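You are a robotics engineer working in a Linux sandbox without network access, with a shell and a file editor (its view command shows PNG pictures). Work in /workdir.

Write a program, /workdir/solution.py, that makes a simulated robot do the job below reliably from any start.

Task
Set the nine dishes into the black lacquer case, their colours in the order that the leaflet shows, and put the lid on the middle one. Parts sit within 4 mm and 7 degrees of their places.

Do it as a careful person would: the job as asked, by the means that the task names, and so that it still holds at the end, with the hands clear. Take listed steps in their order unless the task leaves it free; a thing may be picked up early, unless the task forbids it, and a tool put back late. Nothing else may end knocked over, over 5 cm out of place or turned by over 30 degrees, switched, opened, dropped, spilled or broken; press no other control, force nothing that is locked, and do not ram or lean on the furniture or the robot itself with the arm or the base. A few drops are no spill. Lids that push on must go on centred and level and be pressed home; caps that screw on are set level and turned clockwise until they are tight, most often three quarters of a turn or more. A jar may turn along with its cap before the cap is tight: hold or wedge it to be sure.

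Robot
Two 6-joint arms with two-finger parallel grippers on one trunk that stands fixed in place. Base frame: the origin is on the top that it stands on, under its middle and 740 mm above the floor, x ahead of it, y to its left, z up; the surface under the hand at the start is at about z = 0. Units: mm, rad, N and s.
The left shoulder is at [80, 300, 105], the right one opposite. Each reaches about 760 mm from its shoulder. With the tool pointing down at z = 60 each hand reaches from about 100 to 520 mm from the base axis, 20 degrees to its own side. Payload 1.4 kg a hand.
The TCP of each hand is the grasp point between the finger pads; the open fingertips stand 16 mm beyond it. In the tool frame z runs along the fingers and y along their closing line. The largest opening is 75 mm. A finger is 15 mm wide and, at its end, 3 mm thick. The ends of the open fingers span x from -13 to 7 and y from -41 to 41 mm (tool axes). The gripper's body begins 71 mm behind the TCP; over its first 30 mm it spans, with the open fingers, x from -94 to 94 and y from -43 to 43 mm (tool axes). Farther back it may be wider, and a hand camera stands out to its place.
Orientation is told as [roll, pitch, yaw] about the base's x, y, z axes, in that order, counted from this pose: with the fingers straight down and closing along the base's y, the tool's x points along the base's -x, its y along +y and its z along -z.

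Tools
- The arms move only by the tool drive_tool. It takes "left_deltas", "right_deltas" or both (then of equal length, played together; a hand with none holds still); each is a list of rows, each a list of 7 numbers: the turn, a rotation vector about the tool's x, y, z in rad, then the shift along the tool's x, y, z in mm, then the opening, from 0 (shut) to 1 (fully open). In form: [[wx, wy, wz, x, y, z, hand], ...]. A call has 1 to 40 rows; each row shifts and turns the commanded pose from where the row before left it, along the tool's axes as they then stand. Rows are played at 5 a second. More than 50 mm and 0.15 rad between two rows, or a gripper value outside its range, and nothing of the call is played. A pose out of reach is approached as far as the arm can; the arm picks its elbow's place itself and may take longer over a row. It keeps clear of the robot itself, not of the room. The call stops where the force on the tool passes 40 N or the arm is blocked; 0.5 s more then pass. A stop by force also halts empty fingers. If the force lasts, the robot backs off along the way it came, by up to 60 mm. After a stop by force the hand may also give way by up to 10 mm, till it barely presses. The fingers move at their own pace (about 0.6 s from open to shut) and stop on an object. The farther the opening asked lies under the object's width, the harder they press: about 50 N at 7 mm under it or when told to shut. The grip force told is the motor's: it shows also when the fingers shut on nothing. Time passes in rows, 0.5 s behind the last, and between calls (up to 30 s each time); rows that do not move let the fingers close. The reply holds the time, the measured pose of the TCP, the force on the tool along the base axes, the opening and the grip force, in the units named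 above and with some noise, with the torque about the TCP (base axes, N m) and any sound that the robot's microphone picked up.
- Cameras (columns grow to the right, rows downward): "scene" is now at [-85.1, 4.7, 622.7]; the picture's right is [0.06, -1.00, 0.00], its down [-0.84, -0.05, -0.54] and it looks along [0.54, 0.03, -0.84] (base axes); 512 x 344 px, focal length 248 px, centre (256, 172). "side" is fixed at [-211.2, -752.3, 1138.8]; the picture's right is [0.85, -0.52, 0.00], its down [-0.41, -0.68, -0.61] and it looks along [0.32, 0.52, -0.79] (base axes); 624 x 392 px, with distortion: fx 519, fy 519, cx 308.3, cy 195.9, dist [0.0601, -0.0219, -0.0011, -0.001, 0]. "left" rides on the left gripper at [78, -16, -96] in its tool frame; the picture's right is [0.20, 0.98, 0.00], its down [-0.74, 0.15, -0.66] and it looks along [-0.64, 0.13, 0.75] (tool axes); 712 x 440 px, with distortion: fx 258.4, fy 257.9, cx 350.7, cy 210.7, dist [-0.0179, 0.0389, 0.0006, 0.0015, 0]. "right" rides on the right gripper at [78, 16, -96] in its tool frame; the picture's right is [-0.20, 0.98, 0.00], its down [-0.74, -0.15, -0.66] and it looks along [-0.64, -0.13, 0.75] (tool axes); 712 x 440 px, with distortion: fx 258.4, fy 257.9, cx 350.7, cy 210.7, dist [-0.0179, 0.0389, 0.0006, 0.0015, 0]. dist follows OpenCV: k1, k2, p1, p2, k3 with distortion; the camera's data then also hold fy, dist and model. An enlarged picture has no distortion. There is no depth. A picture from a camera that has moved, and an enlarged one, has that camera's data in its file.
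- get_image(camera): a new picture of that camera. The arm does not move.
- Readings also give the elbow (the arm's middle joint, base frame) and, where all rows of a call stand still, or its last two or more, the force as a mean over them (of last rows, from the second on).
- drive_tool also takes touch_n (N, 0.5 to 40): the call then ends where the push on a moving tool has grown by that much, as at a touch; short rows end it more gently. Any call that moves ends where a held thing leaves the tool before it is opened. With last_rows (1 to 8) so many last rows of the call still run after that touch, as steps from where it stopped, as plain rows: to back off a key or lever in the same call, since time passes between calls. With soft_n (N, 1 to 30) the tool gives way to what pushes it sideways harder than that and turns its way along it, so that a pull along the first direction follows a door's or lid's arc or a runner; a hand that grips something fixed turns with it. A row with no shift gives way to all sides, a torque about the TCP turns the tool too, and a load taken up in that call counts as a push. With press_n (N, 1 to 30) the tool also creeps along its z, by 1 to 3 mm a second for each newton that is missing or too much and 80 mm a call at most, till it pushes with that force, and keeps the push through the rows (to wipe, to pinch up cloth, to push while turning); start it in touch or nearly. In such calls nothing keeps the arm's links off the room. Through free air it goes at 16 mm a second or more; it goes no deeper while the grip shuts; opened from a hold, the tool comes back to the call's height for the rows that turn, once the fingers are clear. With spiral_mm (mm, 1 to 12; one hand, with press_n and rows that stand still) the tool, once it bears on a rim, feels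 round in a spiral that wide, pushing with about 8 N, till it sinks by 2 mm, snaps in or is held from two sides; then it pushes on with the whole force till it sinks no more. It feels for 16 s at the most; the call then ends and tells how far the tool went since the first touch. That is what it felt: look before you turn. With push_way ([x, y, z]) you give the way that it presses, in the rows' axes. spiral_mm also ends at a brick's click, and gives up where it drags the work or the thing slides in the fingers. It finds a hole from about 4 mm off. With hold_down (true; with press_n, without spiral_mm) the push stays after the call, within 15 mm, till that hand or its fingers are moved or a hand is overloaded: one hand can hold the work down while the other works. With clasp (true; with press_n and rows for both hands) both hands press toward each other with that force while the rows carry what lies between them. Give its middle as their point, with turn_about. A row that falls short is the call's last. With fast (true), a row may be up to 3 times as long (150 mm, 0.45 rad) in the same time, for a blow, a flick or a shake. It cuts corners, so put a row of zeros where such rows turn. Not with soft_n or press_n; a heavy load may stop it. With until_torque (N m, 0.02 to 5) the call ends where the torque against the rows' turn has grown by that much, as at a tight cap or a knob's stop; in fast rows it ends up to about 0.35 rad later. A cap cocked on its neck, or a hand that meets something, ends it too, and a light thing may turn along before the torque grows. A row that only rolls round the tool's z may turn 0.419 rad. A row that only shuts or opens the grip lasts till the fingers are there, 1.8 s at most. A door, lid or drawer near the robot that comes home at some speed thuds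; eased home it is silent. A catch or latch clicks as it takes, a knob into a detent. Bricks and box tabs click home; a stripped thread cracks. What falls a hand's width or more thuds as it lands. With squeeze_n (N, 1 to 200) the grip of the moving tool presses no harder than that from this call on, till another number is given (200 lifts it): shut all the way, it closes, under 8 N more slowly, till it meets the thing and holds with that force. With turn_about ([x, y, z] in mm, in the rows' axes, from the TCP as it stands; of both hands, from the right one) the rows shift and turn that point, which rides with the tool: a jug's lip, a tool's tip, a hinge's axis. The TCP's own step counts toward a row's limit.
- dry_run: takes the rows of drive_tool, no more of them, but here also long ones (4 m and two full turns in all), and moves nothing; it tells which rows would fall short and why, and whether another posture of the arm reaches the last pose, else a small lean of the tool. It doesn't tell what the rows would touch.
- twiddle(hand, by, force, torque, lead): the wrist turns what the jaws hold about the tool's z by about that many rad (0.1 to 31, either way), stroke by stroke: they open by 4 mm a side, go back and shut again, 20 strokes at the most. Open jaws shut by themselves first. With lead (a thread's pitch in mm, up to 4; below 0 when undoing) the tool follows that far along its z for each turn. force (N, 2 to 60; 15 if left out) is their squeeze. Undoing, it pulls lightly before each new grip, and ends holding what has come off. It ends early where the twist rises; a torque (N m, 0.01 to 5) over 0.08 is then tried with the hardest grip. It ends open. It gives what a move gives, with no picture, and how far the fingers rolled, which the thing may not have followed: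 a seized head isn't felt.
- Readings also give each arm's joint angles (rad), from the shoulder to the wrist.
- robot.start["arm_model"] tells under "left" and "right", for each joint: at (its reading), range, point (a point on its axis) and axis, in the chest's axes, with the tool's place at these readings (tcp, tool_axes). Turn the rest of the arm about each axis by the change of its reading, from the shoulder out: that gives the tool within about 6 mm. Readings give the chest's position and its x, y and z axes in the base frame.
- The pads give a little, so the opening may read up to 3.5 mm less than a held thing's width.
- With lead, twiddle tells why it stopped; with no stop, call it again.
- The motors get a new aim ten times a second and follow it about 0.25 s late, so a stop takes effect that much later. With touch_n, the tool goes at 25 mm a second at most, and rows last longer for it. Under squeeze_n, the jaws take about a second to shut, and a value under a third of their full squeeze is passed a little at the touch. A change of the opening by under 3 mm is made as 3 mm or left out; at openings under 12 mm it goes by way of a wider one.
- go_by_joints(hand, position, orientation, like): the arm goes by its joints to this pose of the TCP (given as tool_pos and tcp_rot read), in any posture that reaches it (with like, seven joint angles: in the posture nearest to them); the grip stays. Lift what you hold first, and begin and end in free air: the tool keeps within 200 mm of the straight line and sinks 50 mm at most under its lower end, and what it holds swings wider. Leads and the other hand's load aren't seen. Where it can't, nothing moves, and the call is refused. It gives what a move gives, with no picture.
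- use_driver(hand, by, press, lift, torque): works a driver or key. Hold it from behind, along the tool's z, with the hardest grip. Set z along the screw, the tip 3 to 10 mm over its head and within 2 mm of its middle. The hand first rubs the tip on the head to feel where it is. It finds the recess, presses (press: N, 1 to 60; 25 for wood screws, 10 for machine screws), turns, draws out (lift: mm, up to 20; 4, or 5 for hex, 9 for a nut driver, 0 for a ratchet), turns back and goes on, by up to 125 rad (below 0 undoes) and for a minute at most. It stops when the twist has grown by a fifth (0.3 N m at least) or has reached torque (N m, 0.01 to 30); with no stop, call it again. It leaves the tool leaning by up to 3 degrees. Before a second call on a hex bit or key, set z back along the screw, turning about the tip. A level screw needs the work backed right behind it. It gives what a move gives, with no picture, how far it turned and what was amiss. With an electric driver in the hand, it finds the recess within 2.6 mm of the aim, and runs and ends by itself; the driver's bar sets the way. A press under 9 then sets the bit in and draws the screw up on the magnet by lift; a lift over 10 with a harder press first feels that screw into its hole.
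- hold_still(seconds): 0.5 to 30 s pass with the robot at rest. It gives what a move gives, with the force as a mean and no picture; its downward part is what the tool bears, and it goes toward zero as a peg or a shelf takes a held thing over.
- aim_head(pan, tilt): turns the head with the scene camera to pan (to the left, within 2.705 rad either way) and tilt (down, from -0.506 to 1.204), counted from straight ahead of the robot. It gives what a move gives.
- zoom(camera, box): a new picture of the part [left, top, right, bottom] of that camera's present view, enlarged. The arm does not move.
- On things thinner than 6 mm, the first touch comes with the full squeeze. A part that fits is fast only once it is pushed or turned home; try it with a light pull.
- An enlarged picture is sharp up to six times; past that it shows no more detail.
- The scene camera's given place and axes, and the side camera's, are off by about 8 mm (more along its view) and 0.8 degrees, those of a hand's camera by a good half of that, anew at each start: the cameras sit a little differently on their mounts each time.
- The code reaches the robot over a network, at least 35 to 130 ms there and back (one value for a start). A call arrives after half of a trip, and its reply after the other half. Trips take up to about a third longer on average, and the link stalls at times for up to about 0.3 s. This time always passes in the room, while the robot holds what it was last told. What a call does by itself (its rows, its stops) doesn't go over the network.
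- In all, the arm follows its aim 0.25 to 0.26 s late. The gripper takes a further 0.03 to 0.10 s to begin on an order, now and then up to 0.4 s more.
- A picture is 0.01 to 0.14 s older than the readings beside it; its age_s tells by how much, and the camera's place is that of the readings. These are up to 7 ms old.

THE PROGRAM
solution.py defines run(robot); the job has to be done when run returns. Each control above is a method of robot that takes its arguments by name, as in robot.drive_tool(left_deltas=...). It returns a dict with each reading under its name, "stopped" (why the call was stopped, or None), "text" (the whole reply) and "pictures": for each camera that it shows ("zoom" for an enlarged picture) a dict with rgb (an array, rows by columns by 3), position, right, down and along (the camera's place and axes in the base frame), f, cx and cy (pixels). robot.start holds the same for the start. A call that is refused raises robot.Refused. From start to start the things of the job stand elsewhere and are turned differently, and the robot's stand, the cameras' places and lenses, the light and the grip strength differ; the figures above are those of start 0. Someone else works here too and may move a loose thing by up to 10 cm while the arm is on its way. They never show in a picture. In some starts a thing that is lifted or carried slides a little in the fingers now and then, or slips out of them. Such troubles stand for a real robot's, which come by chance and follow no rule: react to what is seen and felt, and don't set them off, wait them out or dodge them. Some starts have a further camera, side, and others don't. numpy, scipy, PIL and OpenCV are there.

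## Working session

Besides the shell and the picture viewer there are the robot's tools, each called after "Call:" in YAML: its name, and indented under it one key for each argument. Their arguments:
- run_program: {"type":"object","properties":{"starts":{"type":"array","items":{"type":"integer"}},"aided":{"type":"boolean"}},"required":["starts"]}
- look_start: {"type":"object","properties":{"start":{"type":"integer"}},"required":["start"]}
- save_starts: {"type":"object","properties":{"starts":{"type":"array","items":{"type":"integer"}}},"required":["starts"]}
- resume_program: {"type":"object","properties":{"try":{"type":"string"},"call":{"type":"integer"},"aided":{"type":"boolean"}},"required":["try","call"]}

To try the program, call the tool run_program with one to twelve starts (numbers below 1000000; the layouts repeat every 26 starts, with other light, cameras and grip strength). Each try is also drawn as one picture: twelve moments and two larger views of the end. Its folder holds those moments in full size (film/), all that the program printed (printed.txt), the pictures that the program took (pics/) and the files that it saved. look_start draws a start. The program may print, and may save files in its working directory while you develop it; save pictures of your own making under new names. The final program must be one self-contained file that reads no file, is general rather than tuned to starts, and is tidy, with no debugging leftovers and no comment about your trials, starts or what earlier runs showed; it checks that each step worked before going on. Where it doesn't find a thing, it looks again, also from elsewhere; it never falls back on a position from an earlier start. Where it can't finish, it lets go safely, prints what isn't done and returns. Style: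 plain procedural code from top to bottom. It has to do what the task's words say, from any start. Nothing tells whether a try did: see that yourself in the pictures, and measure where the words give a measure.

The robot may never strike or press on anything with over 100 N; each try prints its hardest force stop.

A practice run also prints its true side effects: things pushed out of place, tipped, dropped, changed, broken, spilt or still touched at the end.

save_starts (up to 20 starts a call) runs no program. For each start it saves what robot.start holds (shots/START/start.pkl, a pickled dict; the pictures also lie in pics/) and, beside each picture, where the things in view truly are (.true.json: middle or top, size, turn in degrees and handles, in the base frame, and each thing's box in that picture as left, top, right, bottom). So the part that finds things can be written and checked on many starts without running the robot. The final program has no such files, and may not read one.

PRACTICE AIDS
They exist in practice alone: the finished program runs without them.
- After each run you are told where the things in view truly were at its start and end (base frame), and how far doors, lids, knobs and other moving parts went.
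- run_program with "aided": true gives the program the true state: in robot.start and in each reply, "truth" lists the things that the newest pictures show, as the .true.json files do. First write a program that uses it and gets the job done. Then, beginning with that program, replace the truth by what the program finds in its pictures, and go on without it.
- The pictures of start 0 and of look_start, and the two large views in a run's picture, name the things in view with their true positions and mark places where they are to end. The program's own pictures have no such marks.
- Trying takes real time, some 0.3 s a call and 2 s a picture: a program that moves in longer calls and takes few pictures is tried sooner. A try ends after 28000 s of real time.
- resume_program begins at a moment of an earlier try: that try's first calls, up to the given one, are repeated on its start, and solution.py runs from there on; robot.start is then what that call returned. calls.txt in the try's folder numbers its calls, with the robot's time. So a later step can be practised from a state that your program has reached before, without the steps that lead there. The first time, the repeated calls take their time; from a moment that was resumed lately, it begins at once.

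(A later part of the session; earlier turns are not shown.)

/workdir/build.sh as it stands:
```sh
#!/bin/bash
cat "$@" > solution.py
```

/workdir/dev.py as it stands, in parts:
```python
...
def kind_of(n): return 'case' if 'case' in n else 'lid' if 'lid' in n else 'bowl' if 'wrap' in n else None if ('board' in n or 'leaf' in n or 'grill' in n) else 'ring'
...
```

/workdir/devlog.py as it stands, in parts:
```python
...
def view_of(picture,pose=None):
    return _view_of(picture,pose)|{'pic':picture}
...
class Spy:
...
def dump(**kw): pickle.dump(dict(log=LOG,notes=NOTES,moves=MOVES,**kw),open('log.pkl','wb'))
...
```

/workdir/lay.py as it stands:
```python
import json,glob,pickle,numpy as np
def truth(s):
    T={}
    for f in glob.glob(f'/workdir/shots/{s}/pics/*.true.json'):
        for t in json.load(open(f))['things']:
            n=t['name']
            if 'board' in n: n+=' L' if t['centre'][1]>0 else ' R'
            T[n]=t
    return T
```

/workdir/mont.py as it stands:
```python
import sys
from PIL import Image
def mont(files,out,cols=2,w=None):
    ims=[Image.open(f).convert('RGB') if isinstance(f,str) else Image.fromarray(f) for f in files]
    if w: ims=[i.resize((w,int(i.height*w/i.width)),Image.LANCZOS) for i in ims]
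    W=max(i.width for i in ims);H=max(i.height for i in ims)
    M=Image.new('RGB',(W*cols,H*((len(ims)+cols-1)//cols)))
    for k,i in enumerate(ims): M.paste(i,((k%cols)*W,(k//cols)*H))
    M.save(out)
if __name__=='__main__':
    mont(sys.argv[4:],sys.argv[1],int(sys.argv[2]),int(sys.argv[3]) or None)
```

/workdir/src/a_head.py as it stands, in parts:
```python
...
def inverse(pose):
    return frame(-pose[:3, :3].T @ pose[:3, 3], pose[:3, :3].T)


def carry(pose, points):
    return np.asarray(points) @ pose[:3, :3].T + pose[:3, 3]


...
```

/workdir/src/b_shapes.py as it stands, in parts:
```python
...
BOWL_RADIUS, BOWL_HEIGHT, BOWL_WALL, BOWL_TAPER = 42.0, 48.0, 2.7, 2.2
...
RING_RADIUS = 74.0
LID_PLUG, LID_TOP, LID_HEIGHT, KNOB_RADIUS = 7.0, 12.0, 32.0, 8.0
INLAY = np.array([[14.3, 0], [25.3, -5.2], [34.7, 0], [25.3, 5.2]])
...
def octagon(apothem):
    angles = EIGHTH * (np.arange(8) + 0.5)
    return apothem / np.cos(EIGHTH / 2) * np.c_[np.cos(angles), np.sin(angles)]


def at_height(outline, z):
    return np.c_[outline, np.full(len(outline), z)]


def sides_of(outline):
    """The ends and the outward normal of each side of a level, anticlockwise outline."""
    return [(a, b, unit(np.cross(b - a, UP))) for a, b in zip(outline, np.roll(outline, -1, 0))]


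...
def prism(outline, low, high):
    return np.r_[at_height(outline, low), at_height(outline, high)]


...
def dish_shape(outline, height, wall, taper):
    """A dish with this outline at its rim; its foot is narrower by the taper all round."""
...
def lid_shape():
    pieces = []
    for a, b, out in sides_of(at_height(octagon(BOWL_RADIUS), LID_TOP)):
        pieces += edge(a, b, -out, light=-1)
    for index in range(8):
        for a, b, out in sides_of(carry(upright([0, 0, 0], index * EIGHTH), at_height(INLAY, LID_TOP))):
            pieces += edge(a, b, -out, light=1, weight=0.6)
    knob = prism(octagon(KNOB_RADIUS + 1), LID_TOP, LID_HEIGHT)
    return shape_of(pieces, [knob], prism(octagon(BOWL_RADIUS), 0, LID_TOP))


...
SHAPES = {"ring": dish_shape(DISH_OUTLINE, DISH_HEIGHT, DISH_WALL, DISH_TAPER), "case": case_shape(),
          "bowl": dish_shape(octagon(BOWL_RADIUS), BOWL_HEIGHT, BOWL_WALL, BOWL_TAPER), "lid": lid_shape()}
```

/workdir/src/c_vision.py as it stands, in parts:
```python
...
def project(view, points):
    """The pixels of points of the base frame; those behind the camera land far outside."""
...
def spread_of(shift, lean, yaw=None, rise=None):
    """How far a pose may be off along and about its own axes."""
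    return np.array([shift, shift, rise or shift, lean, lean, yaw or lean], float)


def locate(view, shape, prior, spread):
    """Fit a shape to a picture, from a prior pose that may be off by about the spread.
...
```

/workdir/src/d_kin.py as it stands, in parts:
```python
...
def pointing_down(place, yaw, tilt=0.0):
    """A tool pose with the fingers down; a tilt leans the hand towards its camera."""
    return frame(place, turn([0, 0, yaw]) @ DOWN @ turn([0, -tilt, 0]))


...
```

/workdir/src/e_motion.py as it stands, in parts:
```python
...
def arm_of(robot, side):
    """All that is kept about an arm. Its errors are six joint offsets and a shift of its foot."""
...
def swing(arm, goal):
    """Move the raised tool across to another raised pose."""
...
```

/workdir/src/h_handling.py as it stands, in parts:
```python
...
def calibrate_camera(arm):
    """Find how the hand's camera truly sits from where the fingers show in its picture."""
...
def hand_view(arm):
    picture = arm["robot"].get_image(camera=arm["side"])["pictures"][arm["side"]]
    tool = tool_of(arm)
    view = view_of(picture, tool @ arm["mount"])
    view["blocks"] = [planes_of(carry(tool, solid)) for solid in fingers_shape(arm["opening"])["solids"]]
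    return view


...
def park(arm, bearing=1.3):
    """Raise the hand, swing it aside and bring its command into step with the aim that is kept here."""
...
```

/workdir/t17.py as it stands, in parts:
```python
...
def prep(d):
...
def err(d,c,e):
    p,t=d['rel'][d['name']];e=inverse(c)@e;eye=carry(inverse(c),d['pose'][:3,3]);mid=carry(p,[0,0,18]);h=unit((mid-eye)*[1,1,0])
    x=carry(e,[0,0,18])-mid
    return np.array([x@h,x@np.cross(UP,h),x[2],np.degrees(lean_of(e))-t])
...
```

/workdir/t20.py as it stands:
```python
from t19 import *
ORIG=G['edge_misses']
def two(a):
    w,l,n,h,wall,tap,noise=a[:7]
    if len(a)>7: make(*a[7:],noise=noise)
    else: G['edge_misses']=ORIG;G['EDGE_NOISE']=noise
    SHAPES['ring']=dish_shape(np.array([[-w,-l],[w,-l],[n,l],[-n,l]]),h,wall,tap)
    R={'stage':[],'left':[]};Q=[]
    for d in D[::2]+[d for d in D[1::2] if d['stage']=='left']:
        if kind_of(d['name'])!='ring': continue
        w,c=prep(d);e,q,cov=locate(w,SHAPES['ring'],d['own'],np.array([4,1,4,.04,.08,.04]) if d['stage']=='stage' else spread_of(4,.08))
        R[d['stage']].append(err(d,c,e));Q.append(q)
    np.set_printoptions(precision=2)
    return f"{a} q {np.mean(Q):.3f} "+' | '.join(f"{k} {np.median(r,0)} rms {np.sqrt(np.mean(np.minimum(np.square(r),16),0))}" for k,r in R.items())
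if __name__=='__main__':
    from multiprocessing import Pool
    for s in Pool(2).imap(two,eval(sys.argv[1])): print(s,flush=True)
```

```bash
cd /workdir && sed -i 's/^DISH_OUTLINE = .*/DISH_OUTLINE = np.array([[-41.0, -28.8], [41.0, -28.8], [17.15, 28.8], [-17.15, 28.8]])/; s/^DISH_HEIGHT, DISH_WALL, DISH_TAPER = .*/DISH_HEIGHT, DISH_WALL, DISH_TAPER = 35.8, 2.9, 2.6/' src/b_shapes.py && sed -i 's/^EDGE_NOISE = .*/EDGE_NOISE = 0.45/' src/c_vision.py && cat > t21.py <<'E'
from t17 import *
np.set_printoptions(precision=1)
for r,h,wall,tap in [(42,48,2.7,2.2),(41.8,47.8,2.9,2.6),(41.8,47.8,2.9,3.2)]:
  SHAPES['bowl']=dish_shape(octagon(r),h,wall,tap);print(r,h,wall,tap);GG={}
  for d in D:
    k=kind_of(d['name'])
    if k=='ring' or (k=='lid' and r<42): continue
    w,c=prep(d);e,q,cov=locate(w,SHAPES[k],d['own'],np.array([3,1.5,3,.06,.06,.04]) if d['stage']=='stage' else spread_of(4,.08))
    GG.setdefault((d['run'][4:],k,d['stage']),[]).append(np.r_[err(d,d['case'],d['own']),err(d,c,e),q*10])
  for k,x in GG.items(): print(*k,len(x),np.median(x,0),np.std(x,0)[4:8])
E
python t21.py; python t20.py "[(41.0,28.8,17.15,35.8,2.9,2.6,.45),(41.05,28.8,17.2,35.9,2.8,2.5,.45)]"
```

```text
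42 48 2.7 2.2
start3 bowl stage 10 [ 1.  -0.2 -0.6 -1.3  0.6  0.1 -0.4  0.   8.9] [0.2 0.4 0.5 0.4]
start3 bowl left 1 [ 0.1  0.2  0.6  0.2  0.5 -0.3 -0.1  0.4  9.1] [0. 0. 0. 0.]
start3 lid stage 4 [ 1.1 -0.2 -0.8 -0.6  1.8 -0.4 -1.6 -0.4  9. ] [0.3 0.2 0.3 0.4]
start3 lid left 1 [ 1.9 -0.1 -1.2  0.3  2.6 -0.5 -2.3  0.3  9.3] [0. 0. 0. 0.]
start12 bowl stage 7 [ 0.4  0.5  0.3 -0.7  0.2 -0.1 -0.8 -0.5  8.8] [0.7 0.5 0.4 0.5]
start12 bowl left 1 [-0.4  1.   1.3  0.6 -0.8  0.3  0.3  0.4  8.8] [0. 0. 0. 0.]
start12 lid stage 8 [ 0.9 -1.1 -0.6 -0.4  1.  -0.7 -0.3 -0.3  8.3] [0.3 0.3 0.3 0.5]
start12 lid left 1 [ 2.4 -1.9 -0.6  1.5  1.5 -1.  -0.9  1.3  8.8] [0. 0. 0. 0.]
start21 bowl stage 7 [ 1.9 -1.6 -0.7 -0.3  0.7 -0.2 -0.7 -0.3  8.5] [0.6 0.2 0.4 0.4]
start21 bowl left 1 [ 2.  -0.5 -0.1  1.2  0.8  0.4  0.1  1.5  8.8] [0. 0. 0. 0.]
start21 lid stage 6 [ 1.4 -0.2 -0.5 -0.1  1.5  0.2 -1.2  0.1  8.4] [0.3 0.2 0.6 0.5]
start21 lid left 1 [ 2.1  0.1 -0.6  0.9  0.8 -0.  -0.2  0.9  8.7] [0. 0. 0. 0.]
41.8 47.8 2.9 2.6
start3 bowl stage 10 [ 1.  -0.2 -0.6 -1.3 -0.1 -0.   0.5 -0.1  8.9] [0.2 0.5 0.5 0.3]
start3 bowl left 1 [ 0.1  0.2  0.6  0.2  0.1 -0.3  0.9  0.4  9. ] [0. 0. 0. 0.]
start12 bowl stage 7 [ 0.4  0.5  0.3 -0.7 -0.8 -0.2  0.2 -0.6  8.9] [0.6 0.4 0.4 0.4]
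start12 bowl left 1 [-0.4  1.   1.3  0.6 -1.2 -0.   1.1  0.3  8.9] [0. 0. 0. 0.]
start21 bowl stage 7 [ 1.9 -1.6 -0.7 -0.3 -0.2 -0.2  0.  -0.3  8.6] [0.6 0.2 0.4 0.4]
start21 bowl left 1 [ 2.  -0.5 -0.1  1.2 -0.1  0.1  1.   1.2  8.8] [0. 0. 0. 0.]
41.8 47.8 2.9 3.2
start3 bowl stage 10 [ 1.  -0.2 -0.6 -1.3 -0.4 -0.   0.8 -0.1  8.7] [0.3 0.6 0.4 0.4]
start3 bowl left 1 [ 0.1  0.2  0.6  0.2  0.1 -0.3  0.9  0.4  9. ] [0. 0. 0. 0.]
start12 bowl stage 7 [ 0.4  0.5  0.3 -0.7 -1.1 -0.1  0.6 -0.1  8.8] [0.8 0.4 0.6 0.4]
start12 bowl left 1 [-0.4  1.   1.3  0.6 -1.2 -0.   1.1  0.3  8.9] [0. 0. 0. 0.]
start21 bowl stage 7 [ 1.9 -1.6 -0.7 -0.3 -0.3 -0.3  0.2 -0.3  8.5] [0.6 0.2 0.4 0.3]
start21 bowl left 1 [ 2.  -0.5 -0.1  1.2 -0.1  0.1  1.   1.2  8.9] [0. 0. 0. 0.]
(41.0, 28.8, 17.15, 35.8, 2.9, 2.6, 0.45) q 0.694 stage [ 0.26  0.07 -0.1   0.03] rms [1.25 0.71 1.02 0.61] | left [-0.45 -0.05  0.44  0.44] rms [0.93 0.5  0.73 1.15]
(41.05, 28.8, 17.2, 35.9, 2.8, 2.5, 0.45) q 0.697 stage [ 0.44  0.02 -0.3   0.01] rms [1.2  0.64 0.89 0.6 ] | left [-0.21  0.02  0.08  0.51] rms [0.63 0.48 0.57 1.21]
```

```bash
cd /workdir && sed -i 's/^DISH_OUTLINE = .*/DISH_OUTLINE = np.array([[-41.05, -28.8], [41.05, -28.8], [17.2, 28.8], [-17.2, 28.8]])/; s/^DISH_HEIGHT, DISH_WALL, DISH_TAPER = .*/DISH_HEIGHT, DISH_WALL, DISH_TAPER = 35.9, 2.8, 2.5/; s/^BOWL_RADIUS, BOWL_HEIGHT, BOWL_WALL, BOWL_TAPER = .*/BOWL_RADIUS, BOWL_HEIGHT, BOWL_WALL, BOWL_TAPER = 41.9, 48.0, 2.8, 2.4/' src/b_shapes.py && cat > t22.py <<'E'
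from t17 import *
import dev
G=dev.__dict__;I0=INLAY.copy()
for r,sc,top in [(41.9,1,12),(41.5,.99,12),(41.5,1,12),(41.9,.985,12),(41.9,1,11)]:
  G['BOWL_RADIUS']=r;G['INLAY']=I0*sc;G['LID_TOP']=top;SHAPES['lid']=lid_shape();X=[]
  for d in D:
    k=kind_of(d['name'])
    if k!='lid': continue
    w,c=prep(d);e,q,cov=locate(w,SHAPES[k],d['own'],np.array([3,1.5,3,.06,.06,.04]) if d['stage']=='stage' else spread_of(4,.08))
    X.append(np.r_[err(d,c,e),q*10])
  print(r,sc,top,np.median(X,0),np.std(X,0))
E
python t22.py; cat exp3.py | head -40; ls runs/007_start2/pics | head -40; python - <<'E'
import json,glob
for f in sorted(glob.glob('/workdir/runs/007_start2/pics/*zoom*.json'))[:8]: print(f,open(f).read()[:600])
from lay import *
print([ (truth(s)['lacquer case']['centre'][2]) for s in range(26)])
print([ (truth(s)['nine dishes leaflet']['centre'],truth(s)['nine dishes leaflet']['yaw']) for s in range(26)])
E
```

```text
41.9 1 12 [ 1.2 -0.4 -0.4 -0.2  8.5] [0.5 0.4 0.7 0.6 0.4]
41.5 0.99 12 [ 0.2 -0.4  0.4 -0.2  8.5] [0.5 0.5 0.6 0.6 0.4]
41.5 1 12 [ 0.3 -0.4  0.4 -0.1  8.5] [0.5 0.5 0.5 0.6 0.3]
41.9 0.985 12 [ 1.  -0.3 -0.3 -0.1  8.4] [0.6 0.4 0.9 0.7 0.4]
41.9 1 11 [ 1.2 -0.4  0.6 -0.2  8.5] [0.5 0.5 0.7 0.6 0.4]
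import pickle
S={};LOG=[]
def rows_for(Ts,T0,g):
    out=[]
    for T in Ts:
        d=inv(T0)@T;out.append([*map(float,rv(d[:3,:3])),*map(float,d[:3,3]),g]);T0=T
    return out
def go(h,T,g=1,**kw):
    m=S['m'][h];q0=ik(m,S['cmd'][h]);q1=ik(m,T)
    assert margin(m,q1)>0,(q1,T)
    P=[fk(m,q0+(q1-q0)*t) for t in np.linspace(0,1,11)]
    L=max(max(np.linalg.norm((inv(a)@b)[:3,3])/30,np.linalg.norm(rv((inv(a)@b)[:3,:3]))/.09) for a,b in zip(P,P[1:]))*10
    n=int(L)+2;t=np.linspace(0,1,n+1)[1:];t=t*t*(3-2*t)
    Ts=[fk(m,q0+(q1-q0)*x) for x in t];Ts[-1]=T
    R=rows_for(Ts,S['cmd'][h],g)
    for i in range(0,len(R),40): r=S['robot'].drive_tool(**{h+'_deltas':R[i:i+40]},**kw)
    S['cmd'][h]=T;S['r']=r
    qm=ik(m,pose(r,h));e=pose(r,h)
    if r['stopped']: print(h,r['stopped'],'dq',(q1-q0).round(2),'lag',((q1-qm)*1000).round(0),'err',(e[:3,3]-T[:3,3]).round(1),(rv(e[:3,:3]@T[:3,:3].T)*1000).round(0),'jr',((np.array(r[h+'_joint angles'])[JOINTS]-qm)*1000).round(0))
    return r
def snap(h,tag,box=None):
    r=S['robot'].zoom(camera=h,box=box) if box else S['robot'].get_image(camera=h)
    p=list(r['pictures'].values())[0]
    LOG.append(dict(tag=tag,cam=h,pic=p,r={k:v for k,v in S['r'].items() if k!='pictures'},cmd=dict(S['cmd'])))

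def zoom_at(X,half,tag):
    p=S['scene'];d=np.array(X)-p['position'];z=d@p['along'];u=p['cx']+p['f']*(d@p['right'])/z;v=p['cy']+p['f']*(d@p['down'])/z;k=half*p['f']/z
    snap('scene',tag,[max(0,u-k),max(0,v-k*.67),min(512,u+k),min(344,v+k*.67)])
def run(robot):
    S['robot']=robot;S['r']=robot.start;S['m']={h:model(robot.start,h) for h in('left','right')};S['cmd']={}
    t={x['name']:x for x in robot.start['truth']}
    for h,sg in(('left',1),('right',-1)):
        a=1.9;T=down([60+200*np.cos(a),sg*(300+200*np.sin(a)),140],sg*a,-.0)
        S['cmd'][h]=pose(robot.start,h);go(h,fr(p=[0,0,20])@S['cmd'][h]@fr(rot([0,-.2,0])));go(h,T)
        r=robot.go_by_joints(hand=h,position=list(T[:3,3]),orientation=list(Ro.from_matrix(T[:3,:3]@DOWN).as_euler('xyz')));S['cmd'][h]=T;S['r']=r
    r=robot.aim_head(pan=0.,tilt=1.0);S['r']=r
    snap('scene','all');S['scene']=LOG[-1]['pic']
    t.update({x['name']:x for x in robot.get_image(camera='scene')['truth']});c=np.array(t['lacquer case']['centre'])
    zoom_at(c,150,'z');zoom_at([c[0]-15,c[1]+325,30],250,'zl');zoom_at([c[0]-15,c[1]-325,30],250,'zr')
    for h,sg in(('left',1),('right',-1)):
000_left.json
000_left.png
000_right.json
000_right.png
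000_scene.json
000_scene.png
000_side.json
000_side.png
010_scene.json
010_scene.png
011_scene.json
011_scene.png
012_zoom.json
012_zoom.png
013_zoom.json
013_zoom.png
014_zoom.json
014_zoom.png
015_left.json
015_left.png
016_zoom.json
016_zoom.png
019_left.json
019_left.png
020_zoom.json
020_zoom.png
023_left.json
023_left.png
025_left.json
025_left.png
028_left.json
028_left.png
030_left.json
030_left.png
031_zoom.json
031_zoom.png
034_right.json
034_right.png
035_zoom.json
035_zoom.png
/workdir/runs/007_start2/pics/012_zoom.json {"position": [-84.7, -0.1, 622.9], "right": [-0.0012, -1.0, 0.0], "down": [-0.8413, 0.001, -0.5406], "along": [0.5406, -0.0007, -0.8413], "f": 1291.4, "cx": 296.2, "cy": 243.8, "age_s": 0.04}
/workdir/runs/007_start2/pics/013_zoom.json {"position": [-84.7, -0.1, 622.9], "right": [-0.0012, -1.0, 0.0], "down": [-0.8413, 0.001, -0.5406], "along": [0.5406, -0.0007, -0.8413], "f": 748.4, "cx": 613.0, "cy": 213.6, "age_s": 0.033}
/workdir/runs/007_start2/pics/014_zoom.json {"position": [-84.7, -0.1, 622.9], "right": [-0.0012, -1.0, 0.0], "down": [-0.8413, 0.001, -0.5406], "along": [0.5406, -0.0007, -0.8413], "f": 748.9, "cx": -52.6, "cy": 214.3, "age_s": 0.036}
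/workdir/runs/007_start2/pics/016_zoom.json {"position": [36.3, 424.0, 234.7], "right": [-0.8607, -0.5091, -0.0037], "down": [-0.3838, 0.6441, 0.6617], "along": [-0.3345, 0.571, -0.7498], "f": 613.5, "cx": 287.7, "cy": 223.0, "age_s": 0.048}
/workdir/runs/007_start2/pics/020_zoom.json {"position": [236.8, 296.9, 188.4], "right": [0.944, 0.3277, -0.0378], "down": [0.2362, -0.5915, 0.771], "along": [0.2303, -0.7368, -0.6357], "f": 603.4, "cx": 312.0, "cy": 490.9, "age_s": 0.035}
/workdir/runs/007_start2/pics/031_zoom.json {"position": [311.2, 326.3, 188.7], "right": [0.4464, 0.8945, -0.0223], "down": [0.6057, -0.2837, 0.7435], "along": [0.6587, -0.3454, -0.6684], "f": 603.4, "cx": 312.0, "cy": 490.9, "age_s": 0.028}
/workdir/runs/007_start2/pics/035_zoom.json {"position": [34.5, -423.7, 234.8], "right": [0.8626, -0.5058, 0.0039], "down": [-0.3828, -0.6477, 0.6587], "along": [-0.3307, -0.5698, -0.7524], "f": 613.5, "cx": 287.7, "cy": 223.0, "age_s": 0.029}
/workdir/runs/007_start2/pics/041_zoom.json {"position": [249.1, -377.7, 194.2], "right": [-0.9641, 0.2657, 0.01], "down": [0.1913, 0.6668, 0.7203], "along": [0.1848, 0.6963, -0.6936], "f": 603.4, "cx": 312.0, "cy": 490.9, "age_s": 0.04}
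[9.0, 9.0, 9.0, 9.0, 9.0, 9.0, 9.0, 9.0, 9.0, 9.0, 9.0, 9.0, 9.0, 9.0, 9.0, 9.0, 9.0, 9.0, 9.0, 9.0, 9.0, 9.0, 9.0, 9.0, 9.0, 9.0]Traceback (most recent call last):
  File "<stdin>", line 5, in <module>
KeyError: 'nine dishes leaflet'
```

```bash
cd /workdir && python mont.py m2.png 4 490 $(for s in $(seq 0 25); do ls shots/$s/pics/*scene.png; done | head -24)
```

```text
(no output)
```

View /workdir/m2.png

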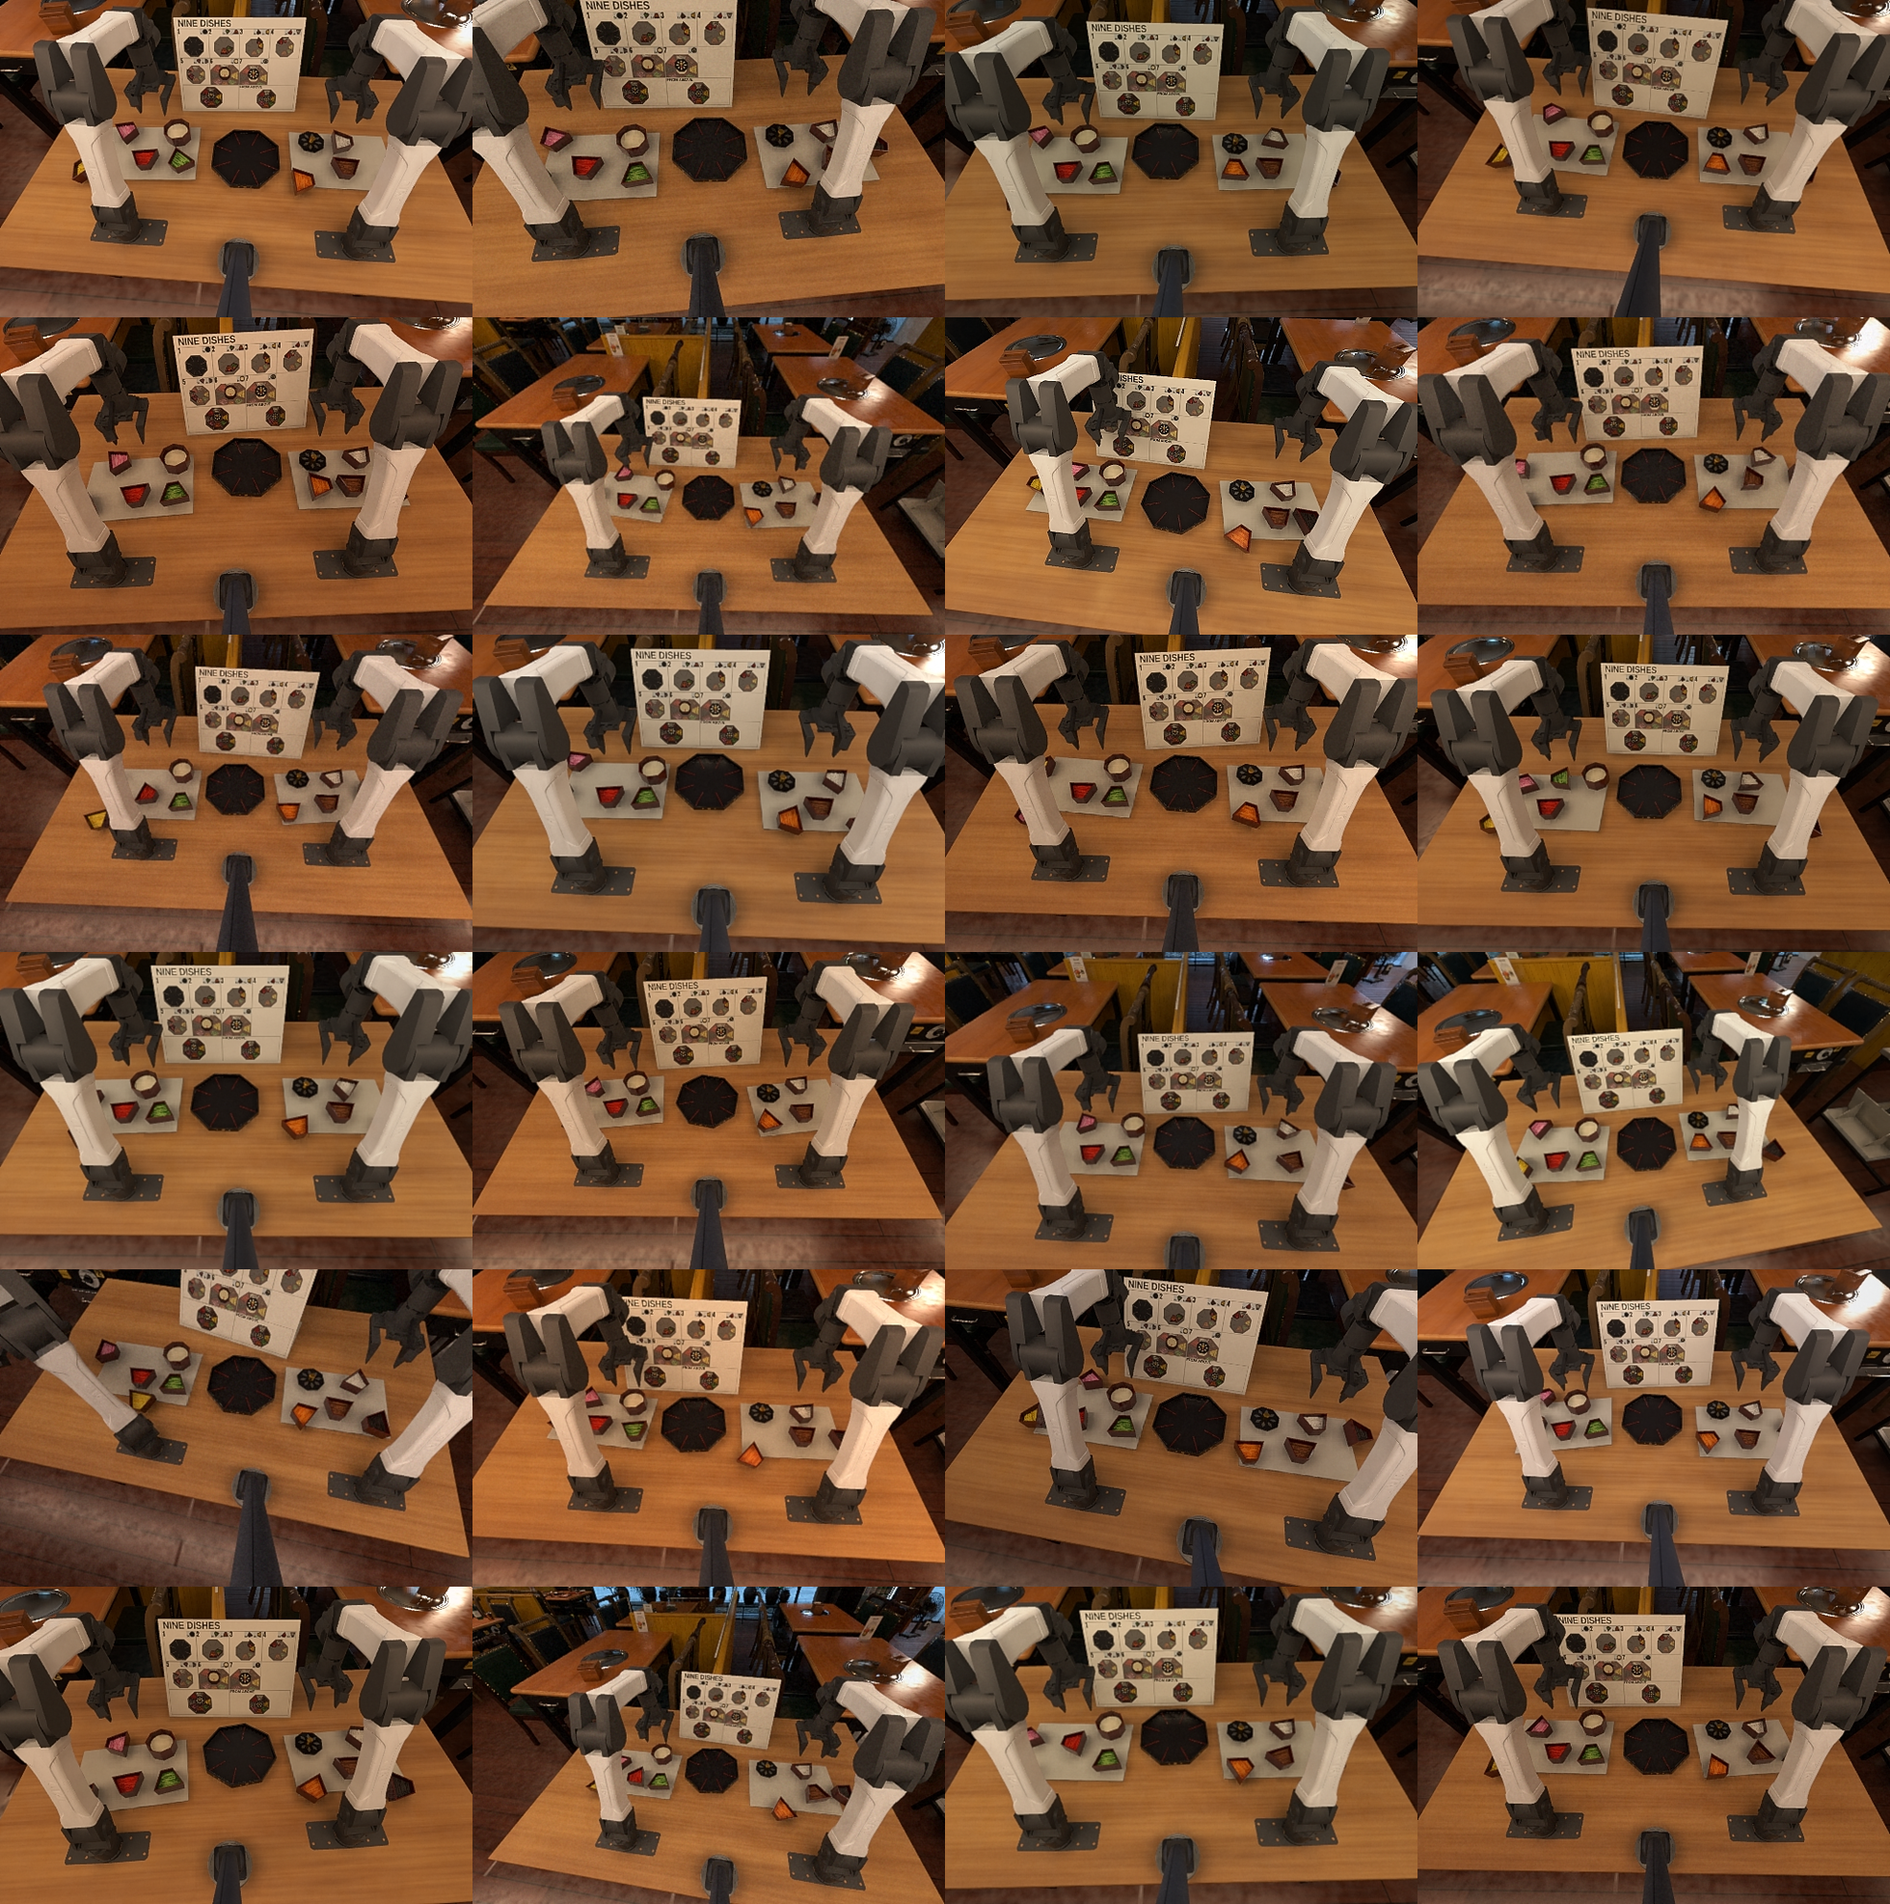

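```bash
cd /workdir && python - <<'E'
import re
s=open('src/b_shapes.py').read()
s=s.replace("LID_PLUG, LID_TOP, LID_HEIGHT, KNOB_RADIUS = 7.0, 12.0, 32.0, 8.0","LID_RADIUS, LID_PLUG, LID_TOP, LID_HEIGHT, KNOB_RADIUS = 41.6, 7.0, 12.0, 32.0, 8.0")
s=s.replace("sides_of(at_height(octagon(BOWL_RADIUS), LID_TOP))","sides_of(at_height(octagon(LID_RADIUS), LID_TOP))").replace("prism(octagon(BOWL_RADIUS), 0, LID_TOP)","prism(octagon(LID_RADIUS), 0, LID_TOP)")
open('src/b_shapes.py','w').write(s)
E
cat > exp7.py <<'E'
def run(robot):
    robot=Spy(robot);S=[]
    arms=[arm_of(robot,s) for s in('left','right')];t={}
    def zoom(tag,point,half):
        u=project(wide,np.array(point,float));k=half*wide['focal'][0]/carry(inverse(wide['pose']),np.array(point,float))[2]
        r=robot.zoom(camera='scene',box=[max(0,u[0]-k),max(0,u[1]-.72*k),min(512,u[0]+k),min(344,u[1]+.72*k)]);S.append((tag,r['pictures']['zoom'],None))
    def scene(tag):
        r=robot.get_image(camera='scene');t.update({x['name']:x for x in r['truth']});S.append((tag,r['pictures']['scene'],None));return view_of(r['pictures']['scene'])
    for a in arms: calibrate_camera(a);park(a)
    robot.aim_head(pan=0,tilt=.92);wide=scene('wide')
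    for y in (380,0,-380): zoom(f'tile{y}',(285,y,20),260)
    c=t['nine dishes leaflet']['centre'];zoom('leaflet',[c[0]-40,c[1],125],270);zoom('oct',[c[0]-75,c[1]-80,50],130)
    for a in arms: park(a,2.1)
    wide=scene('wide2')
    for y in (380,-380): zoom(f'tile2{y}',(285,y,20),260)
    for a,sg in zip(arms,(1,-1)):
        for b in (.9,-.3):
            swing(a,pointing_down(a['chain']['points'][0]*[1,1,0]+[215*np.cos(b),215*sg*np.sin(b),190],sg*b,-.15))
            v=hand_view(a);t.update({x['name']:x for x in STATE['truth']});S.append(('hand',v['pic'],(v['pose'],v['blocks'])))
    pickle.dump((S,t),open('survey.pkl','wb'))
E
./build.sh src/{a_head,b_shapes,c_vision,d_kin,e_motion,g_plan,h_handling}.py devlog.py exp7.py
```

```text
(no output)
```

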